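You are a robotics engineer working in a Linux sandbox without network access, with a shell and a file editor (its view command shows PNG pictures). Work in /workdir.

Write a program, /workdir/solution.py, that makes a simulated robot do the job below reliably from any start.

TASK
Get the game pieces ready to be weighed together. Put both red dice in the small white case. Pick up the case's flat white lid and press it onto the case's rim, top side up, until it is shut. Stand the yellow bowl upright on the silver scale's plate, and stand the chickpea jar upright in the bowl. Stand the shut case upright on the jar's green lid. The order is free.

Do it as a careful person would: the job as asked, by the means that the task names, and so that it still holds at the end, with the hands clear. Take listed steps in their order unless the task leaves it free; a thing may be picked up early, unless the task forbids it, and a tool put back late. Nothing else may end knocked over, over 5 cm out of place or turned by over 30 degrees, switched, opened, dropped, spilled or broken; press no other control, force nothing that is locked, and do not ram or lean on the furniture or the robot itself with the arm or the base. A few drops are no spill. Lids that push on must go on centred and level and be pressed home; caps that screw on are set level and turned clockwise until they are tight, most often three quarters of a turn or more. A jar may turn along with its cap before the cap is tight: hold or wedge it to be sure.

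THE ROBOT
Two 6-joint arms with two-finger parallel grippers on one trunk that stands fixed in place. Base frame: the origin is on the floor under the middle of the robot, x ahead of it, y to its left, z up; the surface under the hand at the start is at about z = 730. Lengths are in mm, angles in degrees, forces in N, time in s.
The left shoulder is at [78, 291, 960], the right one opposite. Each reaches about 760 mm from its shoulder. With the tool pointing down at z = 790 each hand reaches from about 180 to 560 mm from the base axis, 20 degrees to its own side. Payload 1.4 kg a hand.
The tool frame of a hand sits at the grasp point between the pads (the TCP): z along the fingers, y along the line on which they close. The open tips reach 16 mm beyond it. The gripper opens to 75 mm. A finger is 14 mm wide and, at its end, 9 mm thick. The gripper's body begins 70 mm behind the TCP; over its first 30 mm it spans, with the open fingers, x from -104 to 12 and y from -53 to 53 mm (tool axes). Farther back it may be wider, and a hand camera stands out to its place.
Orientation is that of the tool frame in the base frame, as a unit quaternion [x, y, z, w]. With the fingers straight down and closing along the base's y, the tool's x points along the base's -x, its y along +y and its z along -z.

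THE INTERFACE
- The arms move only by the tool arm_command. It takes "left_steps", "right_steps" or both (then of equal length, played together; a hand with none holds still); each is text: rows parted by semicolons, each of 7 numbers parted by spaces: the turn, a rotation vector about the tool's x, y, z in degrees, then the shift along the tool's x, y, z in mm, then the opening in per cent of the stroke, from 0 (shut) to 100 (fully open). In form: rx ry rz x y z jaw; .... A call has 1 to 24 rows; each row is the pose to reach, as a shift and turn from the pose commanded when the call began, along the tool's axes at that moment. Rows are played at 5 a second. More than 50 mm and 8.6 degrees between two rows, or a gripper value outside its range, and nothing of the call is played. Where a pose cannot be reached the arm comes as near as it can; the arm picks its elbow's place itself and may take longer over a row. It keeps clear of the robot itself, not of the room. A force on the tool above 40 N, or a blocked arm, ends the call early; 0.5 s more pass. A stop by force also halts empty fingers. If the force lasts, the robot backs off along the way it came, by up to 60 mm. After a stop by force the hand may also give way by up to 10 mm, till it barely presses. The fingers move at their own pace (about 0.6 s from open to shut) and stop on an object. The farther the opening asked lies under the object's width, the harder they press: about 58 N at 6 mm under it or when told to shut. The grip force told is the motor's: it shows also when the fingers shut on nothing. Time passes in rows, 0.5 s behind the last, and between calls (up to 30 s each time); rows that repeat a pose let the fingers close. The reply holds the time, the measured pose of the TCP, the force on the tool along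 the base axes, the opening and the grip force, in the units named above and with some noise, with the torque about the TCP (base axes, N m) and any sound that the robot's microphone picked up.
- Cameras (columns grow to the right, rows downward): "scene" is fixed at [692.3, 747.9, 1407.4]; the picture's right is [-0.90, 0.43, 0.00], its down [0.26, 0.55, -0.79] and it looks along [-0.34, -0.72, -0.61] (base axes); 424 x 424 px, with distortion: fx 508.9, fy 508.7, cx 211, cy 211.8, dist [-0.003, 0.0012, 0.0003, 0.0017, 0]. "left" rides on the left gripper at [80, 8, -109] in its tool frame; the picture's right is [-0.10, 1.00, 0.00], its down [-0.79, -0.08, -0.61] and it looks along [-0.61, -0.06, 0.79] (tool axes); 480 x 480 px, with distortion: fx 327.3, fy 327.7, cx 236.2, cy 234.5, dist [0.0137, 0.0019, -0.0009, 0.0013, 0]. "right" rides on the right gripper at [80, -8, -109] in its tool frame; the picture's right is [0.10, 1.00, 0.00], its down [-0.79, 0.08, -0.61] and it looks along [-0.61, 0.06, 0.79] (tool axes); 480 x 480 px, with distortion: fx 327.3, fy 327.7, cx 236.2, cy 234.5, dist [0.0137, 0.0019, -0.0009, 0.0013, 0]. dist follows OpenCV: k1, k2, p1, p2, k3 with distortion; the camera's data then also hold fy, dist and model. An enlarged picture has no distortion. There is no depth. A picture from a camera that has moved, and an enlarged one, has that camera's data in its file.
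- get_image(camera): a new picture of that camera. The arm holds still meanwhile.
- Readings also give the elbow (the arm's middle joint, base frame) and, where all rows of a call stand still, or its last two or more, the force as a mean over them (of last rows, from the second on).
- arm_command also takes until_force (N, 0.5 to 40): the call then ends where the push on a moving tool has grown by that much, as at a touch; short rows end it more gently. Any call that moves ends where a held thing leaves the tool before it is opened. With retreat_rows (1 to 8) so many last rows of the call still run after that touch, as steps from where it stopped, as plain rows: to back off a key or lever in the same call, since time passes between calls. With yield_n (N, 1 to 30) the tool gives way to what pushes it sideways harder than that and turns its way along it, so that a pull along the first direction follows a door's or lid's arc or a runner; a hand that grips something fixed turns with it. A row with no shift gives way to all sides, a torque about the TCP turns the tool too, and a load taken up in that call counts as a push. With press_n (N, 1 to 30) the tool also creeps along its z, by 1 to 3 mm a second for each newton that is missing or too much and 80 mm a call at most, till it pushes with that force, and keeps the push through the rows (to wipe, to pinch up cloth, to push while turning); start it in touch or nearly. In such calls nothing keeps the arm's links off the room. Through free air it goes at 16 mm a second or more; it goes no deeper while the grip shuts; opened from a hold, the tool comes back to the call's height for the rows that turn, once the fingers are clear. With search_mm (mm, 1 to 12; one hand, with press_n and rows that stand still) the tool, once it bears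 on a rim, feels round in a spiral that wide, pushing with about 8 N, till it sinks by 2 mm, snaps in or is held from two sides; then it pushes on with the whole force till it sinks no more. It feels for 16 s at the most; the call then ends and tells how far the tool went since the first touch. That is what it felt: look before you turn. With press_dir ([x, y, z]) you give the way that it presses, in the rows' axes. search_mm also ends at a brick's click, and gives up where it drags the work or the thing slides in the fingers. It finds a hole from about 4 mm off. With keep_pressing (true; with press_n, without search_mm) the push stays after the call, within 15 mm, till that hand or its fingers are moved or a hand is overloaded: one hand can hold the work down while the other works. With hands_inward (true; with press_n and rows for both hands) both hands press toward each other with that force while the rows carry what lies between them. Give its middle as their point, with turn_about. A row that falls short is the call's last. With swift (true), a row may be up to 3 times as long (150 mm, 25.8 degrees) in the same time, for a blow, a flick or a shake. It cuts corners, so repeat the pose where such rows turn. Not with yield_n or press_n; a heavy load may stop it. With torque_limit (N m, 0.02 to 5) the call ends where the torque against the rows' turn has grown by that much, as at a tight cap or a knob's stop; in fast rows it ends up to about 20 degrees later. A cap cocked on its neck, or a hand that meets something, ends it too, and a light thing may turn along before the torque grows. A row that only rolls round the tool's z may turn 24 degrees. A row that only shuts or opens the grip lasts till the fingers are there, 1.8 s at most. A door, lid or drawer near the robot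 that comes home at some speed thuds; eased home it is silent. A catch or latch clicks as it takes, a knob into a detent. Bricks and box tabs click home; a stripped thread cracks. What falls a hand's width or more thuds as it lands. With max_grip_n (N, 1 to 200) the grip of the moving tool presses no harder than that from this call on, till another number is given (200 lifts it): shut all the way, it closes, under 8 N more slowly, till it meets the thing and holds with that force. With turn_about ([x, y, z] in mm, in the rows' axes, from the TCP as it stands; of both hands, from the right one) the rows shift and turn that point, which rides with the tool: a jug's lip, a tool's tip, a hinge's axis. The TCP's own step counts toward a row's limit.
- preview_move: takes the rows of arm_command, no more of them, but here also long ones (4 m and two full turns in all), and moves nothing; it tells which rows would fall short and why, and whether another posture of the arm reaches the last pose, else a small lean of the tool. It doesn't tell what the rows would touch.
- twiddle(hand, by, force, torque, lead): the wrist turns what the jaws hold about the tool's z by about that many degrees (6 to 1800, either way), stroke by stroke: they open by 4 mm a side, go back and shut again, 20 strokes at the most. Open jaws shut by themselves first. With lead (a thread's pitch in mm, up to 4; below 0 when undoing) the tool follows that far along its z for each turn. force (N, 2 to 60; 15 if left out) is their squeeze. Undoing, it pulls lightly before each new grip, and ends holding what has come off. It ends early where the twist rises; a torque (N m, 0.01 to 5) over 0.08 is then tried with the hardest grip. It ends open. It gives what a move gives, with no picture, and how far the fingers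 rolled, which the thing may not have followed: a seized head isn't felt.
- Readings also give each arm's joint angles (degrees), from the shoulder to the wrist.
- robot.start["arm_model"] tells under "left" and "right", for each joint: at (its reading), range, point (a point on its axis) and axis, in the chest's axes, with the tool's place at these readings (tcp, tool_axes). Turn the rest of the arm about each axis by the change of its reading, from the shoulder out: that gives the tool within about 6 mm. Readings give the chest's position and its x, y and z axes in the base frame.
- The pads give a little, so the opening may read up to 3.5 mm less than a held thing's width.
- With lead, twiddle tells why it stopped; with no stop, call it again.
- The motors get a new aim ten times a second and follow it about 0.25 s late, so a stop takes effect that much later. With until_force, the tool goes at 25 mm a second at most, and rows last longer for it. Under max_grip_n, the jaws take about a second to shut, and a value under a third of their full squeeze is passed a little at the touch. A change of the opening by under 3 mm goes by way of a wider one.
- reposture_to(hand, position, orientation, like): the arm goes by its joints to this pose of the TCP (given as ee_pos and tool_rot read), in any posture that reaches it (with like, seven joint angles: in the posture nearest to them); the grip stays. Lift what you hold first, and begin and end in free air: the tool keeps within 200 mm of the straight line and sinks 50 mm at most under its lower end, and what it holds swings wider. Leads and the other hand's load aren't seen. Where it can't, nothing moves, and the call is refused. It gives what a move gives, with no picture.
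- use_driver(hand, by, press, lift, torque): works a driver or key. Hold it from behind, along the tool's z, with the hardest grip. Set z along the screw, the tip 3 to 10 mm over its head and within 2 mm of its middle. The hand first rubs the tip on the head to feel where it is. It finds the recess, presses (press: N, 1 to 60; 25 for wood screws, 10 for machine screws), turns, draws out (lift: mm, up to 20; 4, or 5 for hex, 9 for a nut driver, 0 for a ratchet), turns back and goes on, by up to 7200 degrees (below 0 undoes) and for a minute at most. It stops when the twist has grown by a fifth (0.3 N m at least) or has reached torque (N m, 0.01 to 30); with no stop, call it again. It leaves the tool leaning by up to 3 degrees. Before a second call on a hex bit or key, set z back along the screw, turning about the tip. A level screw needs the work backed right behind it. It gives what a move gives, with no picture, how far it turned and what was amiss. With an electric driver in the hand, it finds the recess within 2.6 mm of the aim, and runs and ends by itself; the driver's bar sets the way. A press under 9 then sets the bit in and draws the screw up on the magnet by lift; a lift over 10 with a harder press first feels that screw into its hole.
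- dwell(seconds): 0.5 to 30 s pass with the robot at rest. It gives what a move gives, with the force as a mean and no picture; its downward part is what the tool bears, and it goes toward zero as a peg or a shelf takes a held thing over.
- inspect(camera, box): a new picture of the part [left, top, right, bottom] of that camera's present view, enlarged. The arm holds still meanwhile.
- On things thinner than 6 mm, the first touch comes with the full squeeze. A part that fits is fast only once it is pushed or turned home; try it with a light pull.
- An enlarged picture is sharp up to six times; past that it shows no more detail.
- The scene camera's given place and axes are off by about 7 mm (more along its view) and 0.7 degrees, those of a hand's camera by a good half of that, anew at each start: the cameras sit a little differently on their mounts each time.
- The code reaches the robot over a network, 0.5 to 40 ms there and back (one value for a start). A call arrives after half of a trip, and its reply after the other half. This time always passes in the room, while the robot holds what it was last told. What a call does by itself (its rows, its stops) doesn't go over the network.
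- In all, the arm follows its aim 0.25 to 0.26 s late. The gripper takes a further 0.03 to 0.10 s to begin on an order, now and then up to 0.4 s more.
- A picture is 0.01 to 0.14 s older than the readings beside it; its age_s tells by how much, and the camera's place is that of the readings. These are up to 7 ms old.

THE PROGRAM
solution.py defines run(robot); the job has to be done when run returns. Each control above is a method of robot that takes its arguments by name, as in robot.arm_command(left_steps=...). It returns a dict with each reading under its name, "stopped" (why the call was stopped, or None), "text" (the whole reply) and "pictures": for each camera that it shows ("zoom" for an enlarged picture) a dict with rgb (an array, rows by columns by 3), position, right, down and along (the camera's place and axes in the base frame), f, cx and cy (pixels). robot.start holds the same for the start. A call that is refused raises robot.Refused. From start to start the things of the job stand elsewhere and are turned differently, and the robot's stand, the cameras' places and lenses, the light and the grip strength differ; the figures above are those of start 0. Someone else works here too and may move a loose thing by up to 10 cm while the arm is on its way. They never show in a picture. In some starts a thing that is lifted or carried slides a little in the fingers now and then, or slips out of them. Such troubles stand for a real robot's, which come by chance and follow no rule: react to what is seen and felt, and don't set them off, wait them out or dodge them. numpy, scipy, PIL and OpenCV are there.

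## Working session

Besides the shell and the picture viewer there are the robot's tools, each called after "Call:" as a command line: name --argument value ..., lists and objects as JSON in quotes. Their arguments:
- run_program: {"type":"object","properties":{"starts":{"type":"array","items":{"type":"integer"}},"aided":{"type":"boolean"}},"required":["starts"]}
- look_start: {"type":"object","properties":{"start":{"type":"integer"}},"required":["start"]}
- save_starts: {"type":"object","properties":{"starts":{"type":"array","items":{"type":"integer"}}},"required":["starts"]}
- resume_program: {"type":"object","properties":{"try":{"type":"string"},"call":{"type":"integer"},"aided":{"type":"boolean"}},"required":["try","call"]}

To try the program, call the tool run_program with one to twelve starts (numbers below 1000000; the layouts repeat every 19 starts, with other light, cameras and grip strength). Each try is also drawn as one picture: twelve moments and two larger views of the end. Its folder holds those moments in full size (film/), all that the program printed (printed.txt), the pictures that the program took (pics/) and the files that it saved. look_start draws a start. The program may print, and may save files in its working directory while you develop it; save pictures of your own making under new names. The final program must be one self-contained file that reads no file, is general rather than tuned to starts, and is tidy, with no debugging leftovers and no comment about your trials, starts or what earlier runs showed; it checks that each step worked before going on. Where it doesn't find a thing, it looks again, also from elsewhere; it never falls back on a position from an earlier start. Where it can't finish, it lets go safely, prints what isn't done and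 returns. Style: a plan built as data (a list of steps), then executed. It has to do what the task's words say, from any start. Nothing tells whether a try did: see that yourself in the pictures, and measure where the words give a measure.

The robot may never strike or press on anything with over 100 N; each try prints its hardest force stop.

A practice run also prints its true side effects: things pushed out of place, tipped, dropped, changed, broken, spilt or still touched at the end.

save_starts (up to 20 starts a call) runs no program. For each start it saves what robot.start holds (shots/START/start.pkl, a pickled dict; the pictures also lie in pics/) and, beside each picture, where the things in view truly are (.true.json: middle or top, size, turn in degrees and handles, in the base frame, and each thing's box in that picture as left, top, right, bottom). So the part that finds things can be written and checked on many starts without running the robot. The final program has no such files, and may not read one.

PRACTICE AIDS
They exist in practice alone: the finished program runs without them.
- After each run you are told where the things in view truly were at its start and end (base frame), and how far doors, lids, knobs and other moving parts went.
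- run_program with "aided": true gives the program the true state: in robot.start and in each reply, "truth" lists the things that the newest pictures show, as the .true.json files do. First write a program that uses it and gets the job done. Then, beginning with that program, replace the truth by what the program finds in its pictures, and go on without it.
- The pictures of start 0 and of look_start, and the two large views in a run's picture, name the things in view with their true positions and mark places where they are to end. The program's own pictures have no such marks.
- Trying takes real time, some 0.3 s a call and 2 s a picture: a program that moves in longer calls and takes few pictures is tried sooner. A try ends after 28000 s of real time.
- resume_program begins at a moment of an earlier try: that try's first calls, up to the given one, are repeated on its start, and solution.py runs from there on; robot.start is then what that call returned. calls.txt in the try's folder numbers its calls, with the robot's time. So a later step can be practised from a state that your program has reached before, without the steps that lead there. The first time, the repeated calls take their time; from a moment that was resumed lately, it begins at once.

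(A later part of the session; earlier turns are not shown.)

```bash
cd /workdir; cat src/30_vision.py
```

```text
# ---------------------------------------------------------------- edges in pictures

# Points along one edge: on the thing, in the picture, and the outward normal there.
Trace = namedtuple("Trace", "edge points pixels normals")
Screen = namedtuple("Screen", "frame planes shrink")
Fit = namedtuple("Fit", "frame information quality count")


class Picture:
    def __init__(self, camera, data):
        self.camera, self.rgb, self.size = camera, data["rgb"], data["rgb"].shape[0]
        self.focus = np.array([data["f"], data.get("fy", data["f"])])
        self.centre = np.array([data["cx"], data["cy"]])
        self.lens = np.array(data.get("dist", np.zeros(5)))
        axes = np.column_stack([data["right"], data["down"], data["along"]])
        self.given = pose(Rotation.from_matrix(axes).as_matrix(), data["position"])
        self.cache = {}

    def project(self, points):
        flat = points[..., :2] / np.maximum(points[..., 2:], 5)
        if self.lens.any():
            k1, k2, p1, p2 = self.lens[:4]
            x, y = flat[..., 0], flat[..., 1]
            r = np.minimum(x * x + y * y, 2)
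            gain = 1 + k1 * r + k2 * r * r
            flat = np.stack([x * gain + 2 * p1 * x * y + p2 * (r + 2 * x * x),
                             y * gain + p1 * (r + 2 * y * y) + 2 * p2 * x * y], -1)
        return flat * self.focus + self.centre

    def rays(self, pixels):
        flat = (np.asarray(pixels, float) - self.centre) / self.focus
        return np.concatenate([flat, np.ones_like(flat[..., :1])], -1)

    def channel(self, colour, blur=0.8):
        if (colour, blur) not in self.cache:
            r, g, b = cv2.split(cv2.GaussianBlur(self.rgb.astype(np.float32), (0, 0), blur))
            total = r + g + b + 40
            if colour == "grey":
                image = np.sqrt(total / 100)
            elif colour == "dark red":
                image = self.channel("red", blur) - 0.3 * self.channel("grey", blur)
            else:
                excess = {"red": r - np.maximum(g, b), "yellow": np.minimum(r, g) - b,
                          "green": g - (r + b) / 2}[colour]
                image = 2 * excess / total
            self.cache[colour, blur] = image
        return self.cache[colour, blur]

    def slopes(self, colour, blur):
        """The colour's gradient, softly limited to length one, as two flat arrays."""
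        if (colour, blur, "slopes") not in self.cache:
            image = self.channel(colour, blur)
            x, y = (cv2.Sobel(image, cv2.CV_32F, a, 1 - a) * (blur / 4) for a in (1, 0))
            size = np.hypot(x, y) + (0.025 if colour == "grey" else 0.06)
            x, y = x / size, y / size
            for part in (x, y):
                part[[0, -1]] = part[:, [0, -1]] = 0
            self.cache[colour, blur, "slopes"] = x.ravel(), y.ravel()
        return self.cache[colour, blur, "slopes"]

    def agreement(self, trace, pixels, blur):
        """How well the gradient at these pixels suits the trace's edge, from -1 to 1."""
        x, y = self.slopes(trace.edge.colour, blur)
        whole = np.clip(np.rint(pixels).astype(np.int32), 0, self.size - 1)
        at = whole[..., 1] * self.size + whole[..., 0]
        x, y, (nx, ny) = x[at], y[at], trace.normals.T.astype(np.float32)
        across = x * nx + y * ny
        across = -trace.edge.sign * across if abs(trace.edge.sign) == 1 else np.abs(across)
        return across - np.abs(x * ny - y * nx)

    def offsets(self, trace, reach, blur):
        """How far along each normal the nearest clear edge lies, and its weight."""
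        span = int(np.ceil(reach)) + 1
        steps = np.arange(-span - 3, span + 4, dtype=float)
        along = trace.normals[:, ::-1] * [1, -1]
        grid = trace.pixels[:, None] + steps[:, None] * trace.normals[:, None]
        image, value = self.channel(trace.edge.colour, blur), 0
        for side in (-1.5, 0, 1.5):
            where = (grid + side * along[:, None]).astype(np.float32)
            value = value + cv2.remap(image, where, None, cv2.INTER_LINEAR,
                                      borderMode=cv2.BORDER_REPLICATE) / 3
        if trace.edge.sign == 2:
            step = (value[:, :-6] + value[:, 6:]) / 2 - value[:, 3:-3]
        else:
            step = value[:, 2:-4] - value[:, 4:-2]
            step = step * trace.edge.sign if trace.edge.sign else np.abs(step)
        steps, middle = steps[4:-4], step[:, 1:-1]
        peak = (middle >= step[:, :-2]) & (middle > step[:, 2:]) & (middle > 0.011)
        merit = np.where(peak, np.sqrt(np.abs(middle)) * np.exp(-0.8 * (steps / reach) ** 2), 0)
        rows, best = np.arange(len(merit)), merit.argmax(1)
        before, top, after = (step[rows, best + k] for k in range(3))
        found = merit.max(1) > 0
        fine = np.where(found, 0.5 * (before - after) / np.minimum(before - 2 * top + after, -1e-9), 0)
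        return steps[best] + fine, np.where(found, np.abs(top) / (np.abs(top) + 0.03), 0)


def traces_of(picture, shape, frame, screens=(), count=90, border=4):
    """The visible edges of a shape at a pose in the camera's axes, and their share of all."""
    eye, traces, total = inverse(frame)[:3, 3], [], 0
    screens = [(inverse(s.frame)[:3, 3], inverse(s.frame) @ frame, s) for s in screens]
    for edge in shape.edges:
        corners = edge.points
        seen = apply(frame, corners)
        level = edge.kind in ("face", "brow")
        if seen[:, 2].min() < 15 or level and eye[2] - corners[0, 2] < 0.15 * norm(eye - corners[0]):
            continue
        flat = picture.project(seen)
        a = cv2.convexHull(flat.astype(np.float32), returnPoints=False).ravel() \
            if edge.kind == "solid" else np.arange(len(corners))
        b = np.roll(a, -1)
        outward = np.sign((flat[a, 0] * flat[b, 1] - flat[b, 0] * flat[a, 1]).sum())
        if edge.kind == "line":
            a, b = a[:-1], b[:-1]
        run = flat[b] - flat[a]
        length = np.hypot(*run.T) + 1e-9
        ends = np.r_[0, np.cumsum(length)]
        number = int(np.clip(ends[-1] / 2.5, 8, count))
        spots = (np.arange(number) + 0.5) * ends[-1] / number
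        piece = np.searchsorted(ends, spots) - 1
        part = ((spots - ends[piece]) / length[piece])[:, None]
        a, b = a[piece], b[piece]
        points = corners[a] * (1 - part) + corners[b] * part
        pixels = picture.project(apply(frame, points))
        normals = outward * run[piece][:, ::-1] * [1, -1] / length[piece][:, None]
        keep = np.ones(number, bool)
        if edge.kind == "brow":
            side = (corners[b] - corners[a])[:, [1, 0]] * [1, -1]
            keep = (side * (eye - points)[:, :2]).sum(1) > 0.2 * norm(eye) * np.hypot(*side.T)
        elif edge.kind == "solid" and len(shape.hulls) > 1:
            beyond = points + 0.5 * (points - eye) * (edge.colour == "grey")
            for planes in shape.hulls:
                keep &= ~screened(planes, eye, beyond, 0.4)
        total += keep.sum()
        keep &= ((pixels > border) & (pixels < picture.size - 1 - border)).all(1)
        for screen_eye, into, screen in screens:
            if keep.any():
                keep &= ~screened(screen.planes, screen_eye, apply(into, points), screen.shrink)
        if keep.any():
            traces.append(Trace(edge, points[keep], pixels[keep], normals[keep]))
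    return traces, sum(len(t.points) for t in traces) / max(total, 1)


def shift_scores(picture, traces, shifts, blur):
    """The traces' mean agreement with the picture at each of some shifts."""
    traces = [t for t in traces if t.edge.sign != 2] or traces
    total = sum(picture.agreement(t, t.pixels + shifts[:, None], blur).sum(1) for t in traces)
    return total / sum(len(t.points) for t in traces)


def best_shift(picture, shape, frame, spread, screens):
    """Slides the outline over the part of the picture that `spread` allows; gives a twist."""
    middle = apply(frame, UP * shape.height / 2)
    depth, zoom = middle[2], picture.focus[0] / middle[2]
    moves = zoom * np.array([[1, 0, -middle[0] / depth], [0, 1, -middle[1] / depth]])
    moves = moves @ lever(middle - frame[:3, 3])[:3]
    window = moves @ spread @ moves.T + np.eye(2) * 0.5
    reach = np.minimum(3.5 * np.sqrt(np.diag(window)), 170)
    rest = spread - spread @ moves.T @ np.linalg.solve(window, moves @ spread)
    size = max(shape.radius, shape.height / 2) * zoom
    warp = size * np.sqrt(rest[2, 2] / depth ** 2 + np.radians(1) ** 2 * np.trace(rest[3:, 3:]) / 2)
    blur = min((1.0, 1.6, 2.5, 4.0), key=lambda b: abs(b - max(0.6 * warp, reach.max() / 40)))
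    traces = traces_of(picture, shape, frame, screens, 36, -reach.max() / 2)[0]
    if reach.max() < 3.5 or not traces:
        return np.zeros(6), reach.max()
    axes = [np.arange(-(r // blur), r // blur + 1) * blur for r in reach]
    shifts = np.stack(np.meshgrid(*axes), -1).reshape(-1, 2)
    strain = (shifts @ np.linalg.inv(window) * shifts).sum(1)
    shifts, strain = shifts[strain < 14], strain[strain < 14]
    shift = shifts[np.argmax(shift_scores(picture, traces, shifts, blur) - 0.008 * strain)]
    return spread @ moves.T @ np.linalg.solve(window, shift), min(max(2 * warp, 1.5 * blur), 18)


def fit_shape(picture, shape, frame, spread, screens=()):
    """Fits a shape to the picture's edges, from a pose in camera axes with covariance `spread`."""
    twist, reach = best_shift(picture, shape, frame, spread, screens)
    prior = np.linalg.inv(spread + np.eye(6) * 1e-4)
    zoom = picture.focus[0] / frame[2, 3]
    noise, finest = np.hypot(0.4, 0.2 * zoom), max(2.0, 0.8 * zoom)
    stages = [r for r in (18, 12, 8, 8, 5.5, 5.5, 4, 3) if finest < r <= max(reach * 1.3, 4)]
    for reach in stages + [finest] * 3:
        current = nudged(frame, twist)
        traces = traces_of(picture, shape, current, screens)[0]
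        if not traces:
            return None
        measured = [picture.offsets(t, reach, 0.8 if reach < 7 else 1.6) for t in traces]
        offset, weight = (np.concatenate(column) for column in zip(*measured))
        seen = apply(current, np.vstack([t.points for t in traces]))
        normal = np.vstack([t.normals for t in traces]) * picture.focus / seen[:, 2:]
        slope = np.c_[normal, -(normal * seen[:, :2]).sum(1) / seen[:, 2]]
        rows = np.c_[slope, np.radians(np.cross(seen - current[:3, 3], slope))]
        step = np.zeros(6)
        for _ in range(4):
            miss = offset - rows @ step
            trust = weight / (1 + (miss / (0.45 * reach)) ** 2) ** 2 / (3 * noise ** 2 + 0.1 * reach ** 2)
            information = rows.T @ (rows * trust[:, None])
            step = np.linalg.solve(information + prior, rows.T @ (trust * offset) - prior @ twist)
        twist = twist + step
    straight = np.concatenate([
        picture.agreement(t, t.pixels + t.normals * (o - 1.5 * (t.edge.sign == 2))[:, None], 1.0) > 0.03
        for t, (o, _) in zip(traces, measured)])
    good = (weight > 0) & straight & (np.abs(miss) < 0.55 * finest)
    free = np.linalg.solve(information + 1e-3 * prior, rows.T @ (trust * miss))
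    return Fit(nudged(frame, twist + free), information, good.mean(), int(good.sum()))


def ground(picture, camera, pixel, height):
    """Where a pixel's ray meets a level, if that is anywhere near the robot's reach."""
    ray = camera[:3, :3] @ picture.rays(pixel)
    if ray[2] > -0.15:
        return None
    place = camera[:3, 3] + ray * (height - camera[2, 3]) / ray[2]
    return place if 0 < place[0] < 1050 and abs(place[1]) < 850 else None


def red_spots(picture, camera, height):
    """The places of red patches of a die's size on a level surface, the reddest first."""
    redness, found = picture.channel("red"), []
    count, labels, stats, middles = cv2.connectedComponentsWithStats(
        cv2.morphologyEx((redness > 0.2).astype(np.uint8), cv2.MORPH_CLOSE, np.ones((3, 3), np.uint8)))
    for label in range(1, count):
        place = ground(picture, camera, middles[label], height + 8)
        if place is not None:
            side = 16 * picture.focus[0] / apply(inverse(camera), place)[2]
            peak = redness[labels == label].max()
            if 0.2 < stats[label, cv2.CC_STAT_AREA] / side ** 2 < 3 and peak > 0.3:
                found.append((peak, upright(place - 8 * UP, 0)))
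    return [frame for _, frame in sorted(found, key=lambda f: -f[0])[:5]]


def candidates(picture, shape, camera, height, screens):
    """The likeliest upright poses of a shape on a level surface, anywhere in a picture."""
    view, found, cell = inverse(camera), [], 60
    for u in range(cell // 2, picture.size + cell // 2, cell):
        for v in range(cell // 2, picture.size + cell // 2, cell):
            middle = ground(picture, camera, [u, v], height + shape.height / 2)
            if middle is None:
                continue
            size = shape.radius * picture.focus[0] / apply(view, middle)[2]
            blur = 1.0 if size < 20 else 1.6 if size < 35 else 2.5 if size < 60 else 4.0
            span = np.arange(-cell / 2, cell / 2, max(blur, 1.5))
            shifts = np.stack(np.meshgrid(span, span), -1).reshape(-1, 2)
            best = (0.0, None, 0)
            for yaw in np.arange(0, shape.period or 1, 15):
                frame = view @ upright(middle - UP * shape.height / 2, yaw)
                traces = traces_of(picture, shape, frame, (), 28, -cell)[0]
                if traces:
                    scores = shift_scores(picture, traces, shifts, blur)
                    best = max(best, (scores.max(), shifts[scores.argmax()], yaw), key=lambda b: b[0])
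            middle = None if best[1] is None else ground(picture, camera, best[1] + [u, v], height + shape.height / 2)
            if middle is not None:
                found.append((best[0], upright(middle - UP * shape.height / 2, best[2])))
    fits, loose = [], both(view[:3, :3]) @ np.diag([6, 6, 4, 1, 1, 7])
    for _, frame in sorted(found, key=lambda f: -f[0])[:14]:
        fit = fit_shape(picture, shape, view @ frame, loose @ loose.T, screens)
        if fit and fit.quality > 0.4 and traces_of(picture, shape, view @ frame, screens)[1] > 0.4:
            fits.append((fit.quality, frame))
    result = []
    for _, frame in sorted(fits, key=lambda f: -f[0]):
        if all(norm(twist_between(frame, other)) > 15 for other in result):
            result.append(frame)
    return result[:3]
```

```bash
cd /workdir; cat src/40_chain.py src/50_belief.py
```

```text
# ---------------------------------------------------------------- kinematics

MOVING = [0, 1, 3, 4, 5, 6]
SPRINGS = np.array([80, 80, 80, 10, 10, 10])          # N m per radian


def angle_about(axis, start, end):
    across = (axis[0] * (start[1] * end[2] - start[2] * end[1]) + axis[1] * (start[2] * end[0] - start[0] * end[2])
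              + axis[2] * (start[0] * end[1] - start[1] * end[0]))
    return np.degrees(np.arctan2(across, start @ end - (start @ axis) * (end @ axis)))


class Chain:
    """An arm's joints: a turntable, three parallel hinges, a side swing and a roll."""

    def __init__(self, start, side):
        model, chest = start["arm_model"][side], np.array(start["chest position"])
        self.home, self.range = np.array(model["at"])[MOVING], np.array(model["range"])[MOVING]
        self.points, axes = np.array(model["point"])[MOVING] + chest, np.array(model["axis"])[MOVING]
        self.axes = axes / np.linalg.norm(axes, axis=1)[:, None]
        self.tool = pose(Rotation.from_matrix(np.array(model["tool_axes"]).T).as_matrix(), model["tcp"] + chest)
        self.wrist = self.points[5] + self.axes[5] * ((self.points[4] - self.points[5]) @ self.axes[5])

    def forward(self, joints):
        """The tool's pose, and each joint's axis and a point on it."""
        rotation, shift, axes, points = np.eye(3), np.zeros(3), [], []
        for axis, point, angle in zip(self.axes, self.points, joints - self.home):
            axes.append(rotation @ axis)
            points.append(rotation @ point + shift)
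            rotation = rotation @ turn(axis * angle)
            shift = points[-1] - rotation @ point
        return pose(rotation, shift) @ self.tool, np.array(axes), np.array(points)

    def pose(self, joints):
        return self.forward(joints)[0]

    def jacobian(self, joints):
        tool, axes, points = self.forward(joints)
        return np.vstack([np.radians(np.cross(axes, tool[:3, 3] - points)).T, axes.T])

    def solve(self, tool, stretch=False):
        """The joints for a pose of the tool; where the arm is too short, None or its full stretch."""
        axes, points, motion = self.axes, self.points, tool @ inverse(self.tool)
        wrist = apply(motion, self.wrist)
        base = angle_about(axes[0], self.wrist - points[0], wrist - points[0])
        back = turn(-base * axes[0])
        wrist, rotation = points[0] + back @ (wrist - points[0]), back @ motion[:3, :3]
        pointing, ahead = rotation @ axes[5], np.cross(axes[1], axes[4])
        ahead = ahead * np.sign(ahead @ axes[5])
        sideways = np.clip(pointing @ axes[1], -1, 1)
        swung = ahead * np.sqrt(1 - sideways ** 2) + axes[1] * sideways
        swing, pitch = angle_about(axes[4], axes[5], swung), angle_about(axes[1], ahead, pointing)
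        rest = (turn(pitch * axes[1]) @ turn(swing * axes[4])).T @ rotation
        roll = angle_about(axes[5], axes[4], rest @ axes[4])
        reach = wrist - turn(pitch * axes[1]) @ (self.wrist - points[3]) - points[1]
        upper, lower = points[2] - points[1], points[3] - points[2]
        cosine = (reach @ reach - upper @ upper - lower @ lower) / (2 * norm(upper) * norm(lower))
        if abs(cosine) > 1 and not stretch:
            return None
        bent = angle_about(axes[1], upper, lower)
        elbow = np.sign(bent) * np.degrees(np.arccos(np.clip(cosine, -1, 1))) - bent
        shoulder = angle_about(axes[1], upper + turn(elbow * axes[1]) @ lower, reach)
        joints = self.home + [base, shoulder, elbow, pitch - shoulder - elbow, swing, roll]
        middle = self.range.mean(1)
        return middle + (joints - middle + 180) % 360 - 180

    def room(self, joints):
        """Degrees left to the nearest end of a joint's range."""
        if joints is None:
            return -np.inf
        return min((joints - self.range[:, 0]).min(), (self.range[:, 1] - joints).min())

    def give(self, joints, force):
        """How far the joints' aims have to lead for the tool to push with a force."""
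        return np.degrees(np.degrees(self.jacobian(joints)[:3].T) @ force / 1000 / SPRINGS)

    def torques(self, joints, payload):
        """Gravity's torque on each joint in N m, from rough masses."""
        tool, axes, points = self.forward(joints)
        masses = [(2, points[2], 1.3), (3, points[3], 1.0), (5, points[5], 0.5),
                  (6, apply(tool, [-45, 0, -85]), 0.6), (6, tool[:3, 3], payload)]
        result = np.zeros(6)
        for carriers, place, mass in masses:
            arms = place - points[:carriers]
            result[:carriers] += 0.0098 * mass * (arms[:, 0] * axes[:carriers, 1] - arms[:, 1] * axes[:carriers, 0])
        return result


# ---------------------------------------------------------------- what is known, and how well

SCENE_DOUBT = [5, 5, 8, 0.5, 0.5, 0.5]
MOUNT_DOUBT = [3, 3, 3.5, 0.3, 0.3, 0.3]
BASE_DOUBT = [3.5, 3.5, 3.5, 0.3, 0.6, 0.1]
JOINT_DOUBT = [0.6, 0.8, 0.8, 2.5, 1.7, 2.4]
SAG_DOUBT = [0.001, 0.07, 0.1, 0.4, 0.4, 0.4]
PLAY_DOUBT = np.array([0.3, 0.3, 0.3, 0.5, 0.5, 0.5])
TABLE_MIDDLE = np.array([400, 240, TABLE + 60])
PLAUSIBLE, CERTAIN = 0.5, 0.62          # shares of a shape's edge points that a picture must bear out
STANDING = np.array([1, 1, 0.01, 0.01, 0.01, 1])


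class Thing:
    """A thing's pose is in the base frame, or in the tool frame of the hand that holds it."""

    def __init__(self, kind):
        self.kind, self.frame, self.holder = kind, None, None
        self.last_place, self.plausible = None, PLAUSIBLE

    @property
    def shape(self):
        return SHAPES[self.kind]


class Belief:
    """A Kalman filter over the cameras' mounts, the joints' reading errors and the things' poses."""

    def __init__(self, start, things):
        self.things = {name: Thing(kind) for name, kind in things.items()}
        self.chains = {side: Chain(start, side) for side in SIDES}
        doubts = {"scene": SCENE_DOUBT, **{name: np.zeros(6) for name in things}}
        for side in SIDES:
            doubts.update({(side, "mount"): MOUNT_DOUBT, (side, "base"): BASE_DOUBT, (side, "offset"): JOINT_DOUBT,
                           (side, "sag"): SAG_DOUBT, (side, "play"): PLAY_DOUBT})
        self.slots = {key: slice(6 * i, 6 * i + 6) for i, key in enumerate(doubts)}
        self.state = np.zeros(6 * len(doubts))
        self.spread = np.diag(np.concatenate(list(doubts.values())) ** 2.0)
        self.footings = {side: self.footing(side) for side in SIDES}
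        self.joints, self.readings, self.openings = {}, {}, {}
        self.payloads = dict.fromkeys(SIDES, 0.0)
        self.read(start)
        self.scene = Picture("scene", start["pictures"]["scene"]).given
        self.mounts = {side: inverse(self.readings[side]) @ Picture(side, start["pictures"][side]).given
                       for side in SIDES}

    def read(self, reply):
        """Takes in a reply's readings; the joints' play is partly forgotten as they move."""
        for side, chain in self.chains.items():
            joints = np.array(reply[side + "_joint angles"])[MOVING]
            reading = pose(Rotation.from_quat(reply[side + "_tool_rot"]).as_matrix(), reply[side + "_ee_pos"])
            if side in self.joints:
                if np.abs(twist_between(reading, self.readings[side])).max() < 0.25:
                    joints, reading = self.joints[side], self.readings[side]
                moved = np.abs(joints - self.joints[side])
                kept = np.exp(-(moved + 0.3 * moved.max()) / 25)
                slot = self.slots[side, "play"]
                self.state[slot] *= kept
                self.spread[slot] *= kept[:, None]
                self.spread[:, slot] *= kept
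                self.spread[slot, slot] += np.diag(PLAY_DOUBT ** 2 * (1 - kept ** 2))
            self.joints[side], self.readings[side] = joints, reading
            self.openings[side] = reply[side + "_gripper_width"]

    def part(self, key):
        return self.state[self.slots[key]]

    def picker(self, key):
        result = np.zeros((6, len(self.state)))
        result[:, self.slots[key]] = np.eye(6)
        return result

    def joint_errors(self, side, joints):
        """The matrix that gives the true joint angles less the read ones from the state."""
        load = self.chains[side].torques(joints, self.payloads[side])
        return (self.picker((side, "offset")) + self.picker((side, "play"))
                + load[:, None] * self.picker((side, "sag")))

    def footing(self, side):
        """The twist of a whole arm per unit of the state.

        The readings are taken to be about right in the middle of the table, whatever the joints' offsets.
        """
        chain = self.chains[side]
        slope = chain.jacobian(chain.solve(tool_pose(TABLE_MIDDLE * [1, SIDES[side], 1], 0, 90)))
        slope[3:] = 0
        return self.picker((side, "base")) - slope @ self.picker((side, "offset"))

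    def hand_at(self, side, reading, joints):
        """The true pose of a tool at some reading, and its twist per unit of the state."""
        chain, errors = self.chains[side], self.joint_errors(side, joints)
        true = joints + errors @ self.state
        frame = nudged(reading, twist_between(chain.pose(joints), chain.pose(true)))
        slope = lever(frame[:3, 3] - TABLE_MIDDLE * [1, SIDES[side], 1]) @ self.footings[side]
        return nudged(frame, slope @ self.state), slope + chain.jacobian(true) @ errors

    def hand(self, side):
        return self.hand_at(side, self.readings[side], self.joints[side])

    def reading_for(self, side, frame):
        """What the motors read when the tool is truly at this pose."""
        reading = frame
        for _ in range(3):
            joints = self.chains[side].solve(reading, stretch=True)
            reading = nudged(reading, twist_between(self.hand_at(side, reading, joints)[0], frame))
        return reading

    def riding(self, side, local, key):
        hand, slope = self.hand(side)
        frame = hand @ nudged(local, self.part(key))
        return frame, lever(frame[:3, 3] - hand[:3, 3]) @ slope + both(hand[:3, :3]) @ self.picker(key)

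    def camera(self, camera):
        if camera in SIDES:
            return self.riding(camera, self.mounts[camera], (camera, "mount"))
        frame = self.scene @ nudged(np.eye(4), self.part("scene"))
        return frame, both(self.scene[:3, :3]) @ self.picker("scene")

    def target(self, name):
        if name in SIDES:
            return self.hand(name)
        thing = self.things[name]
        if thing.holder:
            return self.riding(thing.holder, thing.frame, name)
        return nudged(thing.frame, self.part(name)), self.picker(name)

    def pose(self, name):
        return self.target(name)[0]

    def relation(self, origin, target):
        """One located frame in the axes of another, with its twist per unit of the state."""
        (base, base_slope), (frame, slope) = origin, target
        slope = both(base[:3, :3].T) @ (slope - lever(frame[:3, 3] - base[:3, 3]) @ base_slope)
        return inverse(base) @ frame, slope

    def doubt(self, name, other):
        """The standard deviations of one pose against another."""
        slope = self.relation(self.target(other), self.target(name))[1]
        return np.sqrt(np.diag(slope @ self.spread @ slope.T))

    def put(self, name, frame, doubt, holder=None):
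        """Starts afresh with a thing at a pose in the base frame."""
        thing, slot = self.things[name], self.slots[name]
        thing.holder, thing.frame = holder, inverse(self.pose(holder)) @ frame if holder else frame
        self.state[slot] = self.spread[slot] = self.spread[:, slot] = 0
        self.spread[slot, slot] = np.diag(np.square(doubt))

    def loosen(self, name, doubt):
        slot = self.slots[name]
        self.spread[slot, slot] += np.diag(np.square(doubt))

    def correct(self, relation, measured, information):
        """Takes in a measured pose; `relation` gives the expected one for the present state."""
        prior = self.state.copy()
        for _ in range(3):
            expected, slope = relation()
            gain = self.spread @ slope.T @ np.linalg.solve(
                np.eye(6) + information @ slope @ self.spread @ slope.T, information)
            self.state = prior + gain @ (twist_between(expected, measured) + slope @ (self.state - prior))
        self.spread -= gain @ slope @ self.spread
        self.spread = (self.spread + self.spread.T) / 2

    def touch(self, side, height):
        """Takes in that a hand's lowest fingertip rests on a level surface."""
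        tips = np.vstack([(FINGER[0] + [0, self.openings[side] / 2, 0]) * [1, sign, 1] for sign in (-1, 1)])
        tip = pose(None, tips[apply(self.pose(side), tips)[:, 2].argmin()])

        def relation():
            hand, slope = self.hand(side)
            return hand @ tip, lever(hand[:3, :3] @ tip[:3, 3]) @ slope

        measured = relation()[0]
        debug("   touch", round(measured[2, 3] - height, 1))
        measured[2, 3] = height
        self.correct(relation, measured, np.diag([0, 0, 1 / 1.5 ** 2, 0, 0, 0]))

    def screens(self, camera, name):
        """Everything that may stand between a camera and the named thing, in camera axes."""
        view, result = inverse(self.camera(camera)[0]), []
        for other, thing in self.things.items():
            if other != name and thing.frame is not None:
                frame = view @ self.pose(other)
                if frame[2, 3] > -thing.shape.radius and not (other == "bowl" and self.in_bowl(name)):
                    result += [Screen(frame, planes, 1.0 if other == "scale" else -0.7) for planes in thing.shape.hulls]
        for side, chain in self.chains.items():
            hand, own = view @ self.pose(side), side == camera
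            held = name in self.things and self.things[name].holder == side
            if name != side:
                result += [Screen(hand @ pose(None, [0, sign * self.openings[side] / 2, 0]), planes,
                                  -1.0 if own or held else -4)
                           for sign, hulls in FINGER_HULLS.items() for planes in hulls]
            result.append(Screen(hand, PALM_HULL, -1 if own else -8))
            if not own:
                result += [Screen(hand, WRIST_HULL, -8), Screen(hand, CAMERA_HULL, -5)]
                _, axes, points = chain.forward(self.joints[side])
                for start, end in (points[1:3], points[2:4]):
                    along = (end - start) / norm(end - start)
                    link = pose(np.column_stack([np.cross(axes[1], along), axes[1], along]), start)
                    result.append(Screen(view @ link, LINK_HULL, -5))
        return result

    def in_bowl(self, name):
        if name not in self.known():
            return False
        place = (self.pose(name) - self.pose("bowl"))[:3, 3]
        return norm(place[:2]) < BOWL_RADIUS and 0 < place[2] < BOWL_HEIGHT

    def expectation(self, camera, name):
        """A thing's shape and pose as a camera should see it, its slope, and what may hide it."""
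        shape = open_fingers(self.openings[name]) if name in SIDES else self.things[name].shape
        return shape, *self.relation(self.camera(camera), self.target(name)), self.screens(camera, name)

    def share(self, picture, name):
        """How much of a thing's outline a camera should have in view."""
        shape, frame, _, screens = self.expectation(picture.camera, name)
        return traces_of(picture, shape, frame, screens, 30)[1]

    def spot(self, name, camera, frame, doubt):
        """Starts afresh with a thing that a camera shows on the ray toward this pose."""
        self.put(name, frame, [150, 150, *doubt[2:]])
        seen = inverse(self.camera(camera)[0]) @ frame
        ray, information = seen[:3, 3] / norm(seen[:3, 3]), np.zeros((6, 6))
        information[:3, :3] = (np.eye(3) - np.outer(ray, ray)) / doubt[0] ** 2
        self.correct(lambda: self.relation(self.camera(camera), self.target(name)), seen, information)

    def sight(self, picture, name, least=PLAUSIBLE):
        """Looks for a thing, or a hand's fingers, where it is expected, and learns from the fit.

        Gives the fit's quality if it is there, 0 if it is not, None if too little of it is in view.
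        """
        shape, frame, slope, screens = self.expectation(picture.camera, name)
        traces, share = traces_of(picture, shape, frame, screens, 30)
        if share < 0.25 or shape.radius * picture.focus[0] / norm(frame[:3, 3]) < 7:
            return None
        per_mm = np.array([3e-4, 3e-4, 0.004 + 4 / shape.radius ** 2])
        floor = np.r_[[0.15, 0.15, 0.4] + norm(frame[:3, 3]) * per_mm, np.full(3, 0.25 + 12 / shape.radius)]
        aim = both(Rotation.align_vectors([frame[:3, 3] / norm(frame[:3, 3])], [UP])[0].as_matrix())
        floor = aim @ np.diag(floor ** 2) @ aim.T
        spread = slope @ self.spread @ slope.T
        fit = fit_shape(picture, shape, frame, spread + floor, screens)
        debug.last = fit, share, -1
        if fit is None or fit.count < 12 or fit.quality < least:
            return 0.0 if share > 0.5 else None
        information = np.linalg.solve(np.eye(6) + fit.information @ floor, fit.information)
        miss = twist_between(frame, fit.frame)
        strain = miss @ np.linalg.solve(np.eye(6) + information @ spread, information) @ miss
        debug.last = fit, share, strain
        if strain > 45:
            return 0.0
        self.correct(lambda: self.relation(self.camera(picture.camera), self.target(name)), fit.frame, information)
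        return fit.quality

    def snapshot(self):
        return copy.deepcopy((self.state, self.spread, self.joints, self.readings,
                              [(thing.frame, thing.holder) for thing in self.things.values()]))

    def restore(self, snapshot):
        self.state, self.spread, self.joints, self.readings, places = copy.deepcopy(snapshot)
        for thing, place in zip(self.things.values(), places):
            thing.frame, thing.holder = place

    def suppose(self, side, frame):
        """Sets an arm as if it stood at a pose, to judge the view from there."""
        self.readings[side] = self.reading_for(side, frame)
        self.joints[side] = self.chains[side].solve(self.readings[side], stretch=True)

    def known(self):
        return [name for name, thing in self.things.items() if thing.frame is not None]

    def forget(self, name):
        thing = self.things[name]
        thing.last_place = None if thing.holder or thing.frame is None else self.pose(name)[:3, 3]
        thing.frame = thing.holder = None
```

```bash
cd /workdir; cat src/60_arm.py src/70_eyes.py src/75_grips.py
```

```text
# ---------------------------------------------------------------- moving an arm

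FULL_OPENING = 75.0
SLANT = tool_pose([0, 0, 0], 0, 60)[:3, :3]
CLEAR_HEIGHT, SHOULDER_RADIUS = 1000.0, 105.0
RAISED_CHANGES = sorted(itertools.product([30, 60, *range(0, -200, -15)], [0, 10, 20, 30, 45]),
                        key=lambda change: abs(change[0]) + 8 * change[1])
SOUNDS = ("snap",)
BEARING = 4.0            # N upward on the tool that friction alone does not give


class Trouble(Exception):
    """A move, a grip or a look did not go as planned."""


class Blocked(Trouble):
    """A step can't be done as things stand now."""


class Missing(Blocked):
    """A thing is to be seen from nowhere."""


class Room:
    """The table, the robot's beam and the things as obstacles for one hand and what it holds."""

    def __init__(self, belief, opening, load=None, skip=()):
        self.points, self.margins = hand_skin(opening)
        if load is not None:
            shape, frame = load
            carried = apply(frame, np.vstack([edge.points[::3] for edge in shape.edges]))
            self.points = np.vstack([self.points, carried])
            self.margins = np.r_[self.margins, np.zeros(len(carried))]
        self.things = [(inverse(belief.pose(name)), thing.shape) for name, thing in belief.things.items()
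                       if thing.frame is not None and not thing.holder and name not in skip]

    def clearance(self, points, margins):
        """How far some points keep from the things, beyond their margins."""
        least, margins = np.inf, np.broadcast_to(margins, len(points))
        for view, shape in self.things:
            local = apply(view, points)
            near = (np.hypot(local[:, 0], local[:, 1]) < shape.radius + 45) & (local[:, 2] < shape.height + 45)
            if near.any():
                for planes in shape.hulls:
                    outside = (local[near] @ planes[:, :3].T + planes[:, 3]).max(1)
                    least = min(least, (outside - margins[near]).min())
        return least

    def gap(self, hand, slack=0.0):
        """The least gap left at this pose of the hand; the table's and the beam's count for `slack` more."""
        points = apply(hand, self.points)
        return min((points[:, 2] - TABLE - self.margins).min() + slack, beam_gap(points) + slack,
                   self.clearance(points, self.margins))


class Arm:
    """Brings one tool to true poses. `aim` is the pose last commanded, in the motors' own terms."""

    def __init__(self, robot, belief, side):
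        self.robot, self.belief, self.side, self.chain = robot, belief, side, belief.chains[side]
        self.aim, self.opening, self.force = belief.readings[side], FULL_OPENING, np.zeros(3)
        self.load, self.heard = None, []

    def pose(self):
        return self.belief.pose(self.side)

    def width(self):
        return self.belief.openings[self.side]

    def holds(self, width):
        return abs(self.width() - width) < 5 and self.width() > 1.0

    def room(self, skip=()):
        load = None
        if self.load:
            load = self.belief.things[self.load].shape, inverse(self.pose()) @ self.belief.pose(self.load)
        return Room(self.belief, self.width(), load, skip)

    def polar(self, frame):
        """A pose as reach, bearing, height, yaw off the bearing, and lean."""
        offset = frame[:3, 3] - self.chain.points[0]
        bearing, yaw = heading(offset), heading(frame[:3, 1]) - 90
        lean = unturn(turn(-UP * yaw) @ frame[:3, :3] @ SLANT.T)
        return np.r_[np.hypot(*offset[:2]), bearing, frame[2, 3], wrapped(yaw - bearing), lean]

    def framed(self, polar):
        reach, bearing, height, yaw = polar[:4]
        place = self.chain.points[0] + turn(UP * bearing) @ [reach, 0, 0]
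        return pose(turn(UP * (bearing + yaw)) @ turn(polar[4:]) @ SLANT, [place[0], place[1], height])

    def leant(self, frame, angle):
        """The pose made less steep in the plane of the arm."""
        return nudged(frame, np.r_[0, 0, 0, turn(UP * heading(frame[:3, 3] - self.chain.points[0])) @ [0, -angle, 0]])

    def allows(self, joints, bend):
        """Whether the robot takes these angles with the elbow still bent by so many degrees, and other margins alike."""
        if joints is None or not bend < joints[2] < 160 or self.chain.room(joints) < bend / 4:
            return False
        outline = apply(self.chain.pose(joints), HAND_OUTLINE)
        shoulder_gap = np.linalg.norm(outline - self.chain.points[0], axis=1).min() - SHOULDER_RADIUS
        return min(beam_gap(outline) - BEAM_MARGIN, shoulder_gap) > bend / 4

    def reaches(self, frame, bend=14):
        """Whether the tool gets to a true pose."""
        joints = self.chain.solve(shifted(frame, -self.belief.footings[self.side][:3] @ self.belief.state))
        return joints is not None and self.allows(joints - self.belief.part((self.side, "offset")), bend)

    def eased(self, aim):
        """An aim made just so much less steep as the arm's length and the wrist's range demand."""
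        for angle in np.arange(0, 30, 0.75):
            joints = self.chain.solve(self.leant(aim, angle))
            if joints is not None and joints[2] > 6 and joints[3] < self.chain.range[3, 1] - 1:
                return self.leant(aim, angle)
        return aim

    def awkwardness(self, frame):
        reach, _, _, yaw = self.polar(frame)[:4]
        return (yaw / 22) ** 2 + (max(0, reach - 420) / 40) ** 2 / 2 + (max(0, 260 - reach) / 30) ** 2

    def can_place(self, frame, rise, room, bend):
        above = shifted(frame, UP * rise * bend / 36)
        return self.reaches(frame, bend) and self.reaches(above, bend) and room.gap(frame, 10) > 5

    def between(self, start, end, step):
        """Poses from one to another that swing round the shoulder and keep a carried thing level."""
        first, last = self.polar(start), self.polar(end)
        change = last - first
        length = norm([change[0], np.radians(change[1]) * max(first[0], last[0]), change[2]])
        angle = abs(change[1] + change[3]) + norm(change[4:])
        count = int(max(length / step, angle / min(7.5, step / 4))) + 1
        return [self.framed(first + change * k / count) for k in range(1, count + 1)]

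    def play(self, aims):
        way = [self.aim]
        for aim in aims:
            last, twist = way[-1], twist_between(way[-1], self.eased(aim))
            count = int(norm(twist[3:]) / 8) + 1
            way += [nudged(last, twist * k / count) for k in range(1, count + 1)]
        for first in range(1, len(way), 24):
            part = way[first:first + 24]
            steps = [inverse(self.aim) @ aim for aim in part]
            rows = [(*unturn(step[:3, :3]), *step[:3, 3], 100 * self.opening / FULL_OPENING) for step in steps]
            text = ";".join(" ".join(f"{value:.2f}" for value in row) for row in rows)
            reply = self.robot.arm_command(**{self.side + "_steps": text})
            self.belief.read(reply)
            self.aim, self.force = part[-1], np.array(reply[self.side + "_ft_force"])
            self.heard += [sound for sound in SOUNDS if sound in str(reply.get("heard"))]
            debug.heard(reply)
            if reply["stopped"] or "out of reach" in reply["text"]:
                self.aim = self.belief.readings[self.side]
                raise Trouble(reply["stopped"] or "a pose is out of reach")

    def nudge(self, twist, step=8, rests=1):
        count = int(max(norm(twist[:3]) / step, norm(twist[3:]) / min(7.5, step / 2))) + 1
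        aims = [nudged(self.aim, twist * k / count) for k in range(1, count + 1)]
        self.play(aims + aims[-1:] * rests)

    def miss(self, goal):
        """The twist by which the reading has to change for the tool to be at a true pose."""
        return twist_between(self.belief.readings[self.side], self.belief.reading_for(self.side, goal))

    def settle(self, goal, tolerance, step=8):
        """Corrects the aim until the tool rests within some mm of a pose; tells whether it does."""
        gain = 1.0
        for _ in range(9):
            miss = self.miss(goal)
            if norm(miss[:3] * [1, 1, 0.7]) < tolerance and norm(miss[3:]) < 0.4 + 0.4 * tolerance:
                return True
            if self.force[2] > BEARING and miss[2] < 0:
                return False
            self.nudge(miss * gain, step)
            gain = 0.8
        return False

    def grip(self, opening):
        rows = 2 + int(abs(opening - self.width()) / 25)
        self.opening = opening
        self.play([self.aim] * rows)

    def free(self, corners, room, lane):
        """Whether a way through true poses keeps 20 mm clear; for a lane at each end, nearly as clear as that end."""
        ends = [(end[:3, 3], room.gap(end) - 3) for end in (self.pose(), corners[-1])]
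        stops = [self.belief.readings[self.side]] + [self.belief.reading_for(self.side, corner) for corner in corners]
        for start, end in zip(stops, stops[1:]):
            for aim in map(self.eased, self.between(start, end, 25)):
                joints = self.chain.solve(aim, stretch=True)
                frame = self.belief.hand_at(self.side, aim, joints)[0]
                wanted = min(20, *(gap + max(0, norm(frame[:3, 3] - place) - lane) / 5 for place, gap in ends))
                if room.gap(frame) < wanted or norm((aim - stops[0])[:3, 3]) > 30 and not self.allows(joints, 3):
                    return False
        return True

    def route(self, goal, room):
        """Corner poses of a free way to a pose: straight there, or else over the obstacles."""
        start = self.pose()
        for lane, height in itertools.product((0, 90), [None, *np.arange(max(start[2, 3], goal[2, 3]), 1130, 25)]):
            corners = [goal] if height is None else [self.raised(start, height), self.raised(goal, height), goal]
            if self.free(corners, room, lane):
                return corners
        raise Trouble("there is no free way")

    def raised(self, frame, height):
        """The pose at another height, drawn in, put out or less steep as far as the arm demands."""
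        polar = self.polar(frame)
        polar[2] = height
        for reach, angle in RAISED_CHANGES:
            result = self.leant(self.framed(polar + reach * np.eye(7)[0]), angle)
            if self.reaches(result, 20):
                return result
        return self.framed(polar)

    def follow(self, corners):
        """Passes through true poses in free air, keeping the lead that makes up for a load's weight."""
        lead = twist_between(self.belief.readings[self.side], self.aim) * (self.belief.payloads[self.side] > 0.1)
        aims = [self.aim]
        for corner in corners:
            aim = nudged(self.belief.reading_for(self.side, corner), lead)
            aims += self.between(aims[-1], aim, 28 if self.load else 45)
        self.play(aims[1:] + aims[-1:] * 2)

    def travel(self, goal):
        self.follow(self.route(goal, self.room()))

    def lower(self, goal):
        """Creeps down to a pose, correcting sideways, until it is there or something stops it."""
        gaps = [-self.miss(goal)[2]]
        while gaps[-1] > 0.7 and self.force[2] < BEARING and len(gaps) < 25:
            if len(gaps) > 3 and gaps[-1] < 8 and gaps[-4] - gaps[-1] < 1.2:
                break
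            step = 0.6 * self.miss(goal)
            step[2] = -np.clip(0.4 * gaps[-1], 2.5, 10)
            self.nudge(step, 4)
            gaps.append(-self.miss(goal)[2])
        debug("   lower", len(gaps), self.miss(goal), self.force)

    def bear(self, force, sound=None):
        """Presses straight down, harder and harder, up to a force or until a sound is heard."""
        start = self.belief.readings[self.side][2, 3]
        for _ in range(int(force / 2) + 6):
            if self.force[2] > force or sound in self.heard or self.belief.readings[self.side][2, 3] < start - 12:
                break
            aimed, lead = self.chain.solve(self.aim, True), self.chain.give(self.belief.joints[self.side], -2 * UP)
            self.nudge(twist_between(self.chain.pose(aimed), self.chain.pose(aimed + lead)), 5)
        debug("   bear", _, round(start - self.belief.readings[self.side][2, 3], 1), self.force, self.heard)

    def relax(self):
        """Aims at the pose that the tool has, so that it springs nowhere when the fingers move."""
        self.nudge(twist_between(self.aim, self.belief.readings[self.side]), 10, 2)

    def lift_off(self):
        """Raises the fingertips just clear of what they touch."""
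        self.relax()
        level = self.belief.readings[self.side]
        for _ in range(10):
            miss = twist_between(self.belief.readings[self.side], level)
            if miss[2] < -0.7:
                return
            self.nudge(np.r_[0.6 * miss[:2], 2.5, 0.6 * miss[3:]])

    def rise(self):
        """Goes straight up over all that stands on the table."""
        start = self.pose()
        if start[2, 3] < CLEAR_HEIGHT - 20:
            self.follow([self.raised(start, height) for height in np.linspace(start[2, 3], CLEAR_HEIGHT, 4)[1:]])
# ---------------------------------------------------------------- looking

FOUND_DOUBT = np.array([5, 5, 0.01, 0.01, 0.01, 9])
FINE = ("die", "lid", "case")
RIVAL_YAWS = {"die": (0, 22, 45, 67), "scale": (0, 180)}
HELD_DRIFT = np.array([0.7, 0.2, 0.7, 0.3, 1.0, 0.3])
HELD_SLIDE = np.array([6, 1, 6, 2, 10, 2])


class Eyes:
    """Takes pictures and feeds them to the belief."""

    def __init__(self, robot, belief):
        self.robot, self.belief = robot, belief
        self.views = {camera: Picture(camera, data) for camera, data in robot.start["pictures"].items()}

    def picture(self, camera):
        self.views[camera] = Picture(camera, self.robot.get_image(camera=camera)["pictures"][camera])
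        return self.views[camera]

    def close_up(self, camera, names, margin=12):
        """An enlarged picture of the place where some things are thought to be, if that is in view."""
        view, into, corners = self.views[camera], inverse(self.belief.camera(camera)[0]), []
        for name in names:
            shape = self.belief.things[name].shape
            seen = apply(into @ self.belief.pose(name), UP * shape.height / 2)
            middle = view.project(seen)
            if seen[2] > 40 and 0 < middle.min() and middle.max() < view.size:
                radius = (np.hypot(shape.radius, shape.height / 2) + margin) * view.focus[0] / seen[2]
                corners += [middle - radius, middle + radius]
        if not corners:
            return None
        low, high = np.min(corners, 0), np.max(corners, 0)
        side = int(np.clip((high - low).max(), view.size / 6, view.size - 2))
        left, top = np.clip((low + high - side) / 2, 0, view.size - side).astype(int).tolist()
        reply = self.robot.inspect(camera=camera, box=[left, top, left + side, top + side])
        return Picture(camera, reply["pictures"]["zoom"])

    def recognise(self, picture, name):
        """Sights a thing, allowing for a nudge or a slide in the fingers if it isn't just where it was."""
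        belief, held = self.belief, self.belief.things[name].holder
        belief.loosen(name, HELD_DRIFT if held else 0.25 * STANDING)
        verdict = belief.sight(picture, name, belief.things[name].plausible)
        debug.note(name, verdict)
        if verdict == 0:
            saved = belief.snapshot()
            belief.loosen(name, HELD_SLIDE if held else 7 * STANDING)
            verdict = belief.sight(picture, name, CERTAIN)
            debug.note("(again)", verdict)
            if not verdict:
                belief.restore(saved)
        return verdict

    def study(self, picture, names=None):
        """Sights the known things in a picture, the large ones first; gives each one's verdict."""
        if picture is None:
            return {}
        things = self.belief.things
        names = sorted(names or self.belief.known(), key=lambda name: -things[name].shape.radius)
        verdicts = {name: self.recognise(picture, name) for name in names}
        debug.flush(picture)
        return verdicts

    def look(self, camera, *wanted):
        """Looks with one camera, and closer at small or missed things among the wanted; gives the verdicts."""
        if camera not in SIDES:
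            if not any(self.belief.share(self.views[camera], name) > 0.3 for name in wanted):
                return {}
            return self.study(self.close_up(camera, wanted), wanted)
        verdicts = self.study(self.picture(camera))
        for name in wanted:
            if verdicts[name] == 0 or verdicts[name] and self.belief.things[name].kind in FINE:
                verdicts[name] = self.study(self.close_up(camera, [name]), [name]).get(name) or verdicts[name]
        return verdicts

    def crowded(self, name, frame):
        """Whether another thing already stands at a place."""
        belief, shape = self.belief, self.belief.things[name].shape
        for other in belief.known():
            taken = belief.things[other].shape
            apart = norm((belief.pose(other) - frame)[:2, 3])
            if other != name and not belief.things[other].holder and abs(belief.pose(other)[2, 3] - frame[2, 3]) < 5 \
                    and apart < 0.5 * (shape.radius + taken.radius) + 12:
                return True
        return False

    def search(self, name, picture, height):
        """Looks for a thing all over a picture; a find counts only if a close-up bears it out."""
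        belief, camera, kind = self.belief, picture.camera, self.belief.things[name].kind
        eye, saved = belief.camera(camera)[0], belief.snapshot()
        guesses = red_spots(picture, eye, height) if kind == "die" \
            else candidates(picture, SHAPES[kind], eye, height, belief.screens(camera, name))
        for guess in guesses:
            if self.crowded(name, guess):
                continue
            belief.spot(name, camera, guess, FOUND_DOUBT)
            closer, trials = self.close_up(camera, [name], 20), []
            for yaw in RIVAL_YAWS.get(kind, (0,)) if closer else ():
                belief.restore(saved)
                belief.spot(name, camera, guess @ upright([0, 0, 0], yaw), FOUND_DOUBT)
                trials.append((belief.sight(closer, name) or 0, belief.snapshot()))
                debug.note(f"search {name}", trials[-1][0])
            quality, state = max(trials, key=lambda trial: trial[0], default=(0, saved))
            debug.flush(picture)
            if quality >= CERTAIN:
                belief.restore(state)
                return True
            belief.restore(saved)
        return False
# ---------------------------------------------------------------- grips

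# frame: the tool in the thing's axes; way: the direction of the approach in tool axes; depth: how
# far the tips pass the thing's top; width: what the shut fingers should read.
Grasp = namedtuple("Grasp", "frame way depth opening width cost")
PAD = np.array([-2.0, 0.0, 10.0])


def level_grasps(height, clearance, sides, pitches, spare, depth):
    """Grips with the fingers closing level; `sides` lists each azimuth with the width across it."""
    result = []
    for azimuth, width, cost in sides:
        for pitch in pitches:
            frame = tool_pose([0, 0, 0], azimuth, pitch)
            frame = shifted(frame, UP * height - apply(frame, PAD))
            frame = shifted(frame, UP * max(0, clearance - apply(frame, FINGER[0])[:, 2].min()))
            result.append(Grasp(frame, UP, depth, min(width + spare, FULL_OPENING), width, cost + abs(90 - pitch) / 2))
    return result


def rim_grasps():
    """Grips on the bowl's wall, one finger inside, leaning along the rim by various angles."""
    result = []
    for azimuth in range(0, 360, 15):
        for flip in (0, 180):
            for lean in (0, 15, 30, 42, 50, 56):
                wall = pose(turn([-17, 0, 0]) @ turn([0, 0, flip]), [0, 63.0, 41.0])
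                slope = tool_pose([0, 0, 0], 0, 90 - lean)
                frame = upright([0, 0, 0], azimuth) @ wall @ shifted(slope, -apply(slope, PAD))
                result.append(Grasp(frame, -slope[2, :3], 24, 42, 4, lean / 2))
    return result


STEEP, ANY_PITCH = (120, 110, 100, 90, 82, 74, 66, 58, 50), (110, 100, 90, 80, 70, 60, 50, 42, 35, 29, 23, 18)
LID_SIDES = [(0, 39, 0), (180, 39, 0), (90, 55, 8), (270, 55, 8)]
GRASPS = {
    "die": level_grasps(8, 4.0, [(a, 16, abs(wrapped(a, 90))) for a in range(0, 360, 15)], STEEP, 24, 15),
    "lid": level_grasps(4, 0.5, LID_SIDES, STEEP, 22, 10),
    "bowl": rim_grasps(),
    "jar": level_grasps(104, 0, [(a, 57, 0) for a in range(0, 360, 15)], ANY_PITCH, 30, 38),
    "shut case": level_grasps(58, 0, LID_SIDES, ANY_PITCH[:-2], 24, 38) + level_grasps(68, 0, LID_SIDES, [23], 24, 38),
}


def backed(frame, way, distance):
    return frame @ pose(None, -distance * np.asarray(way))
```

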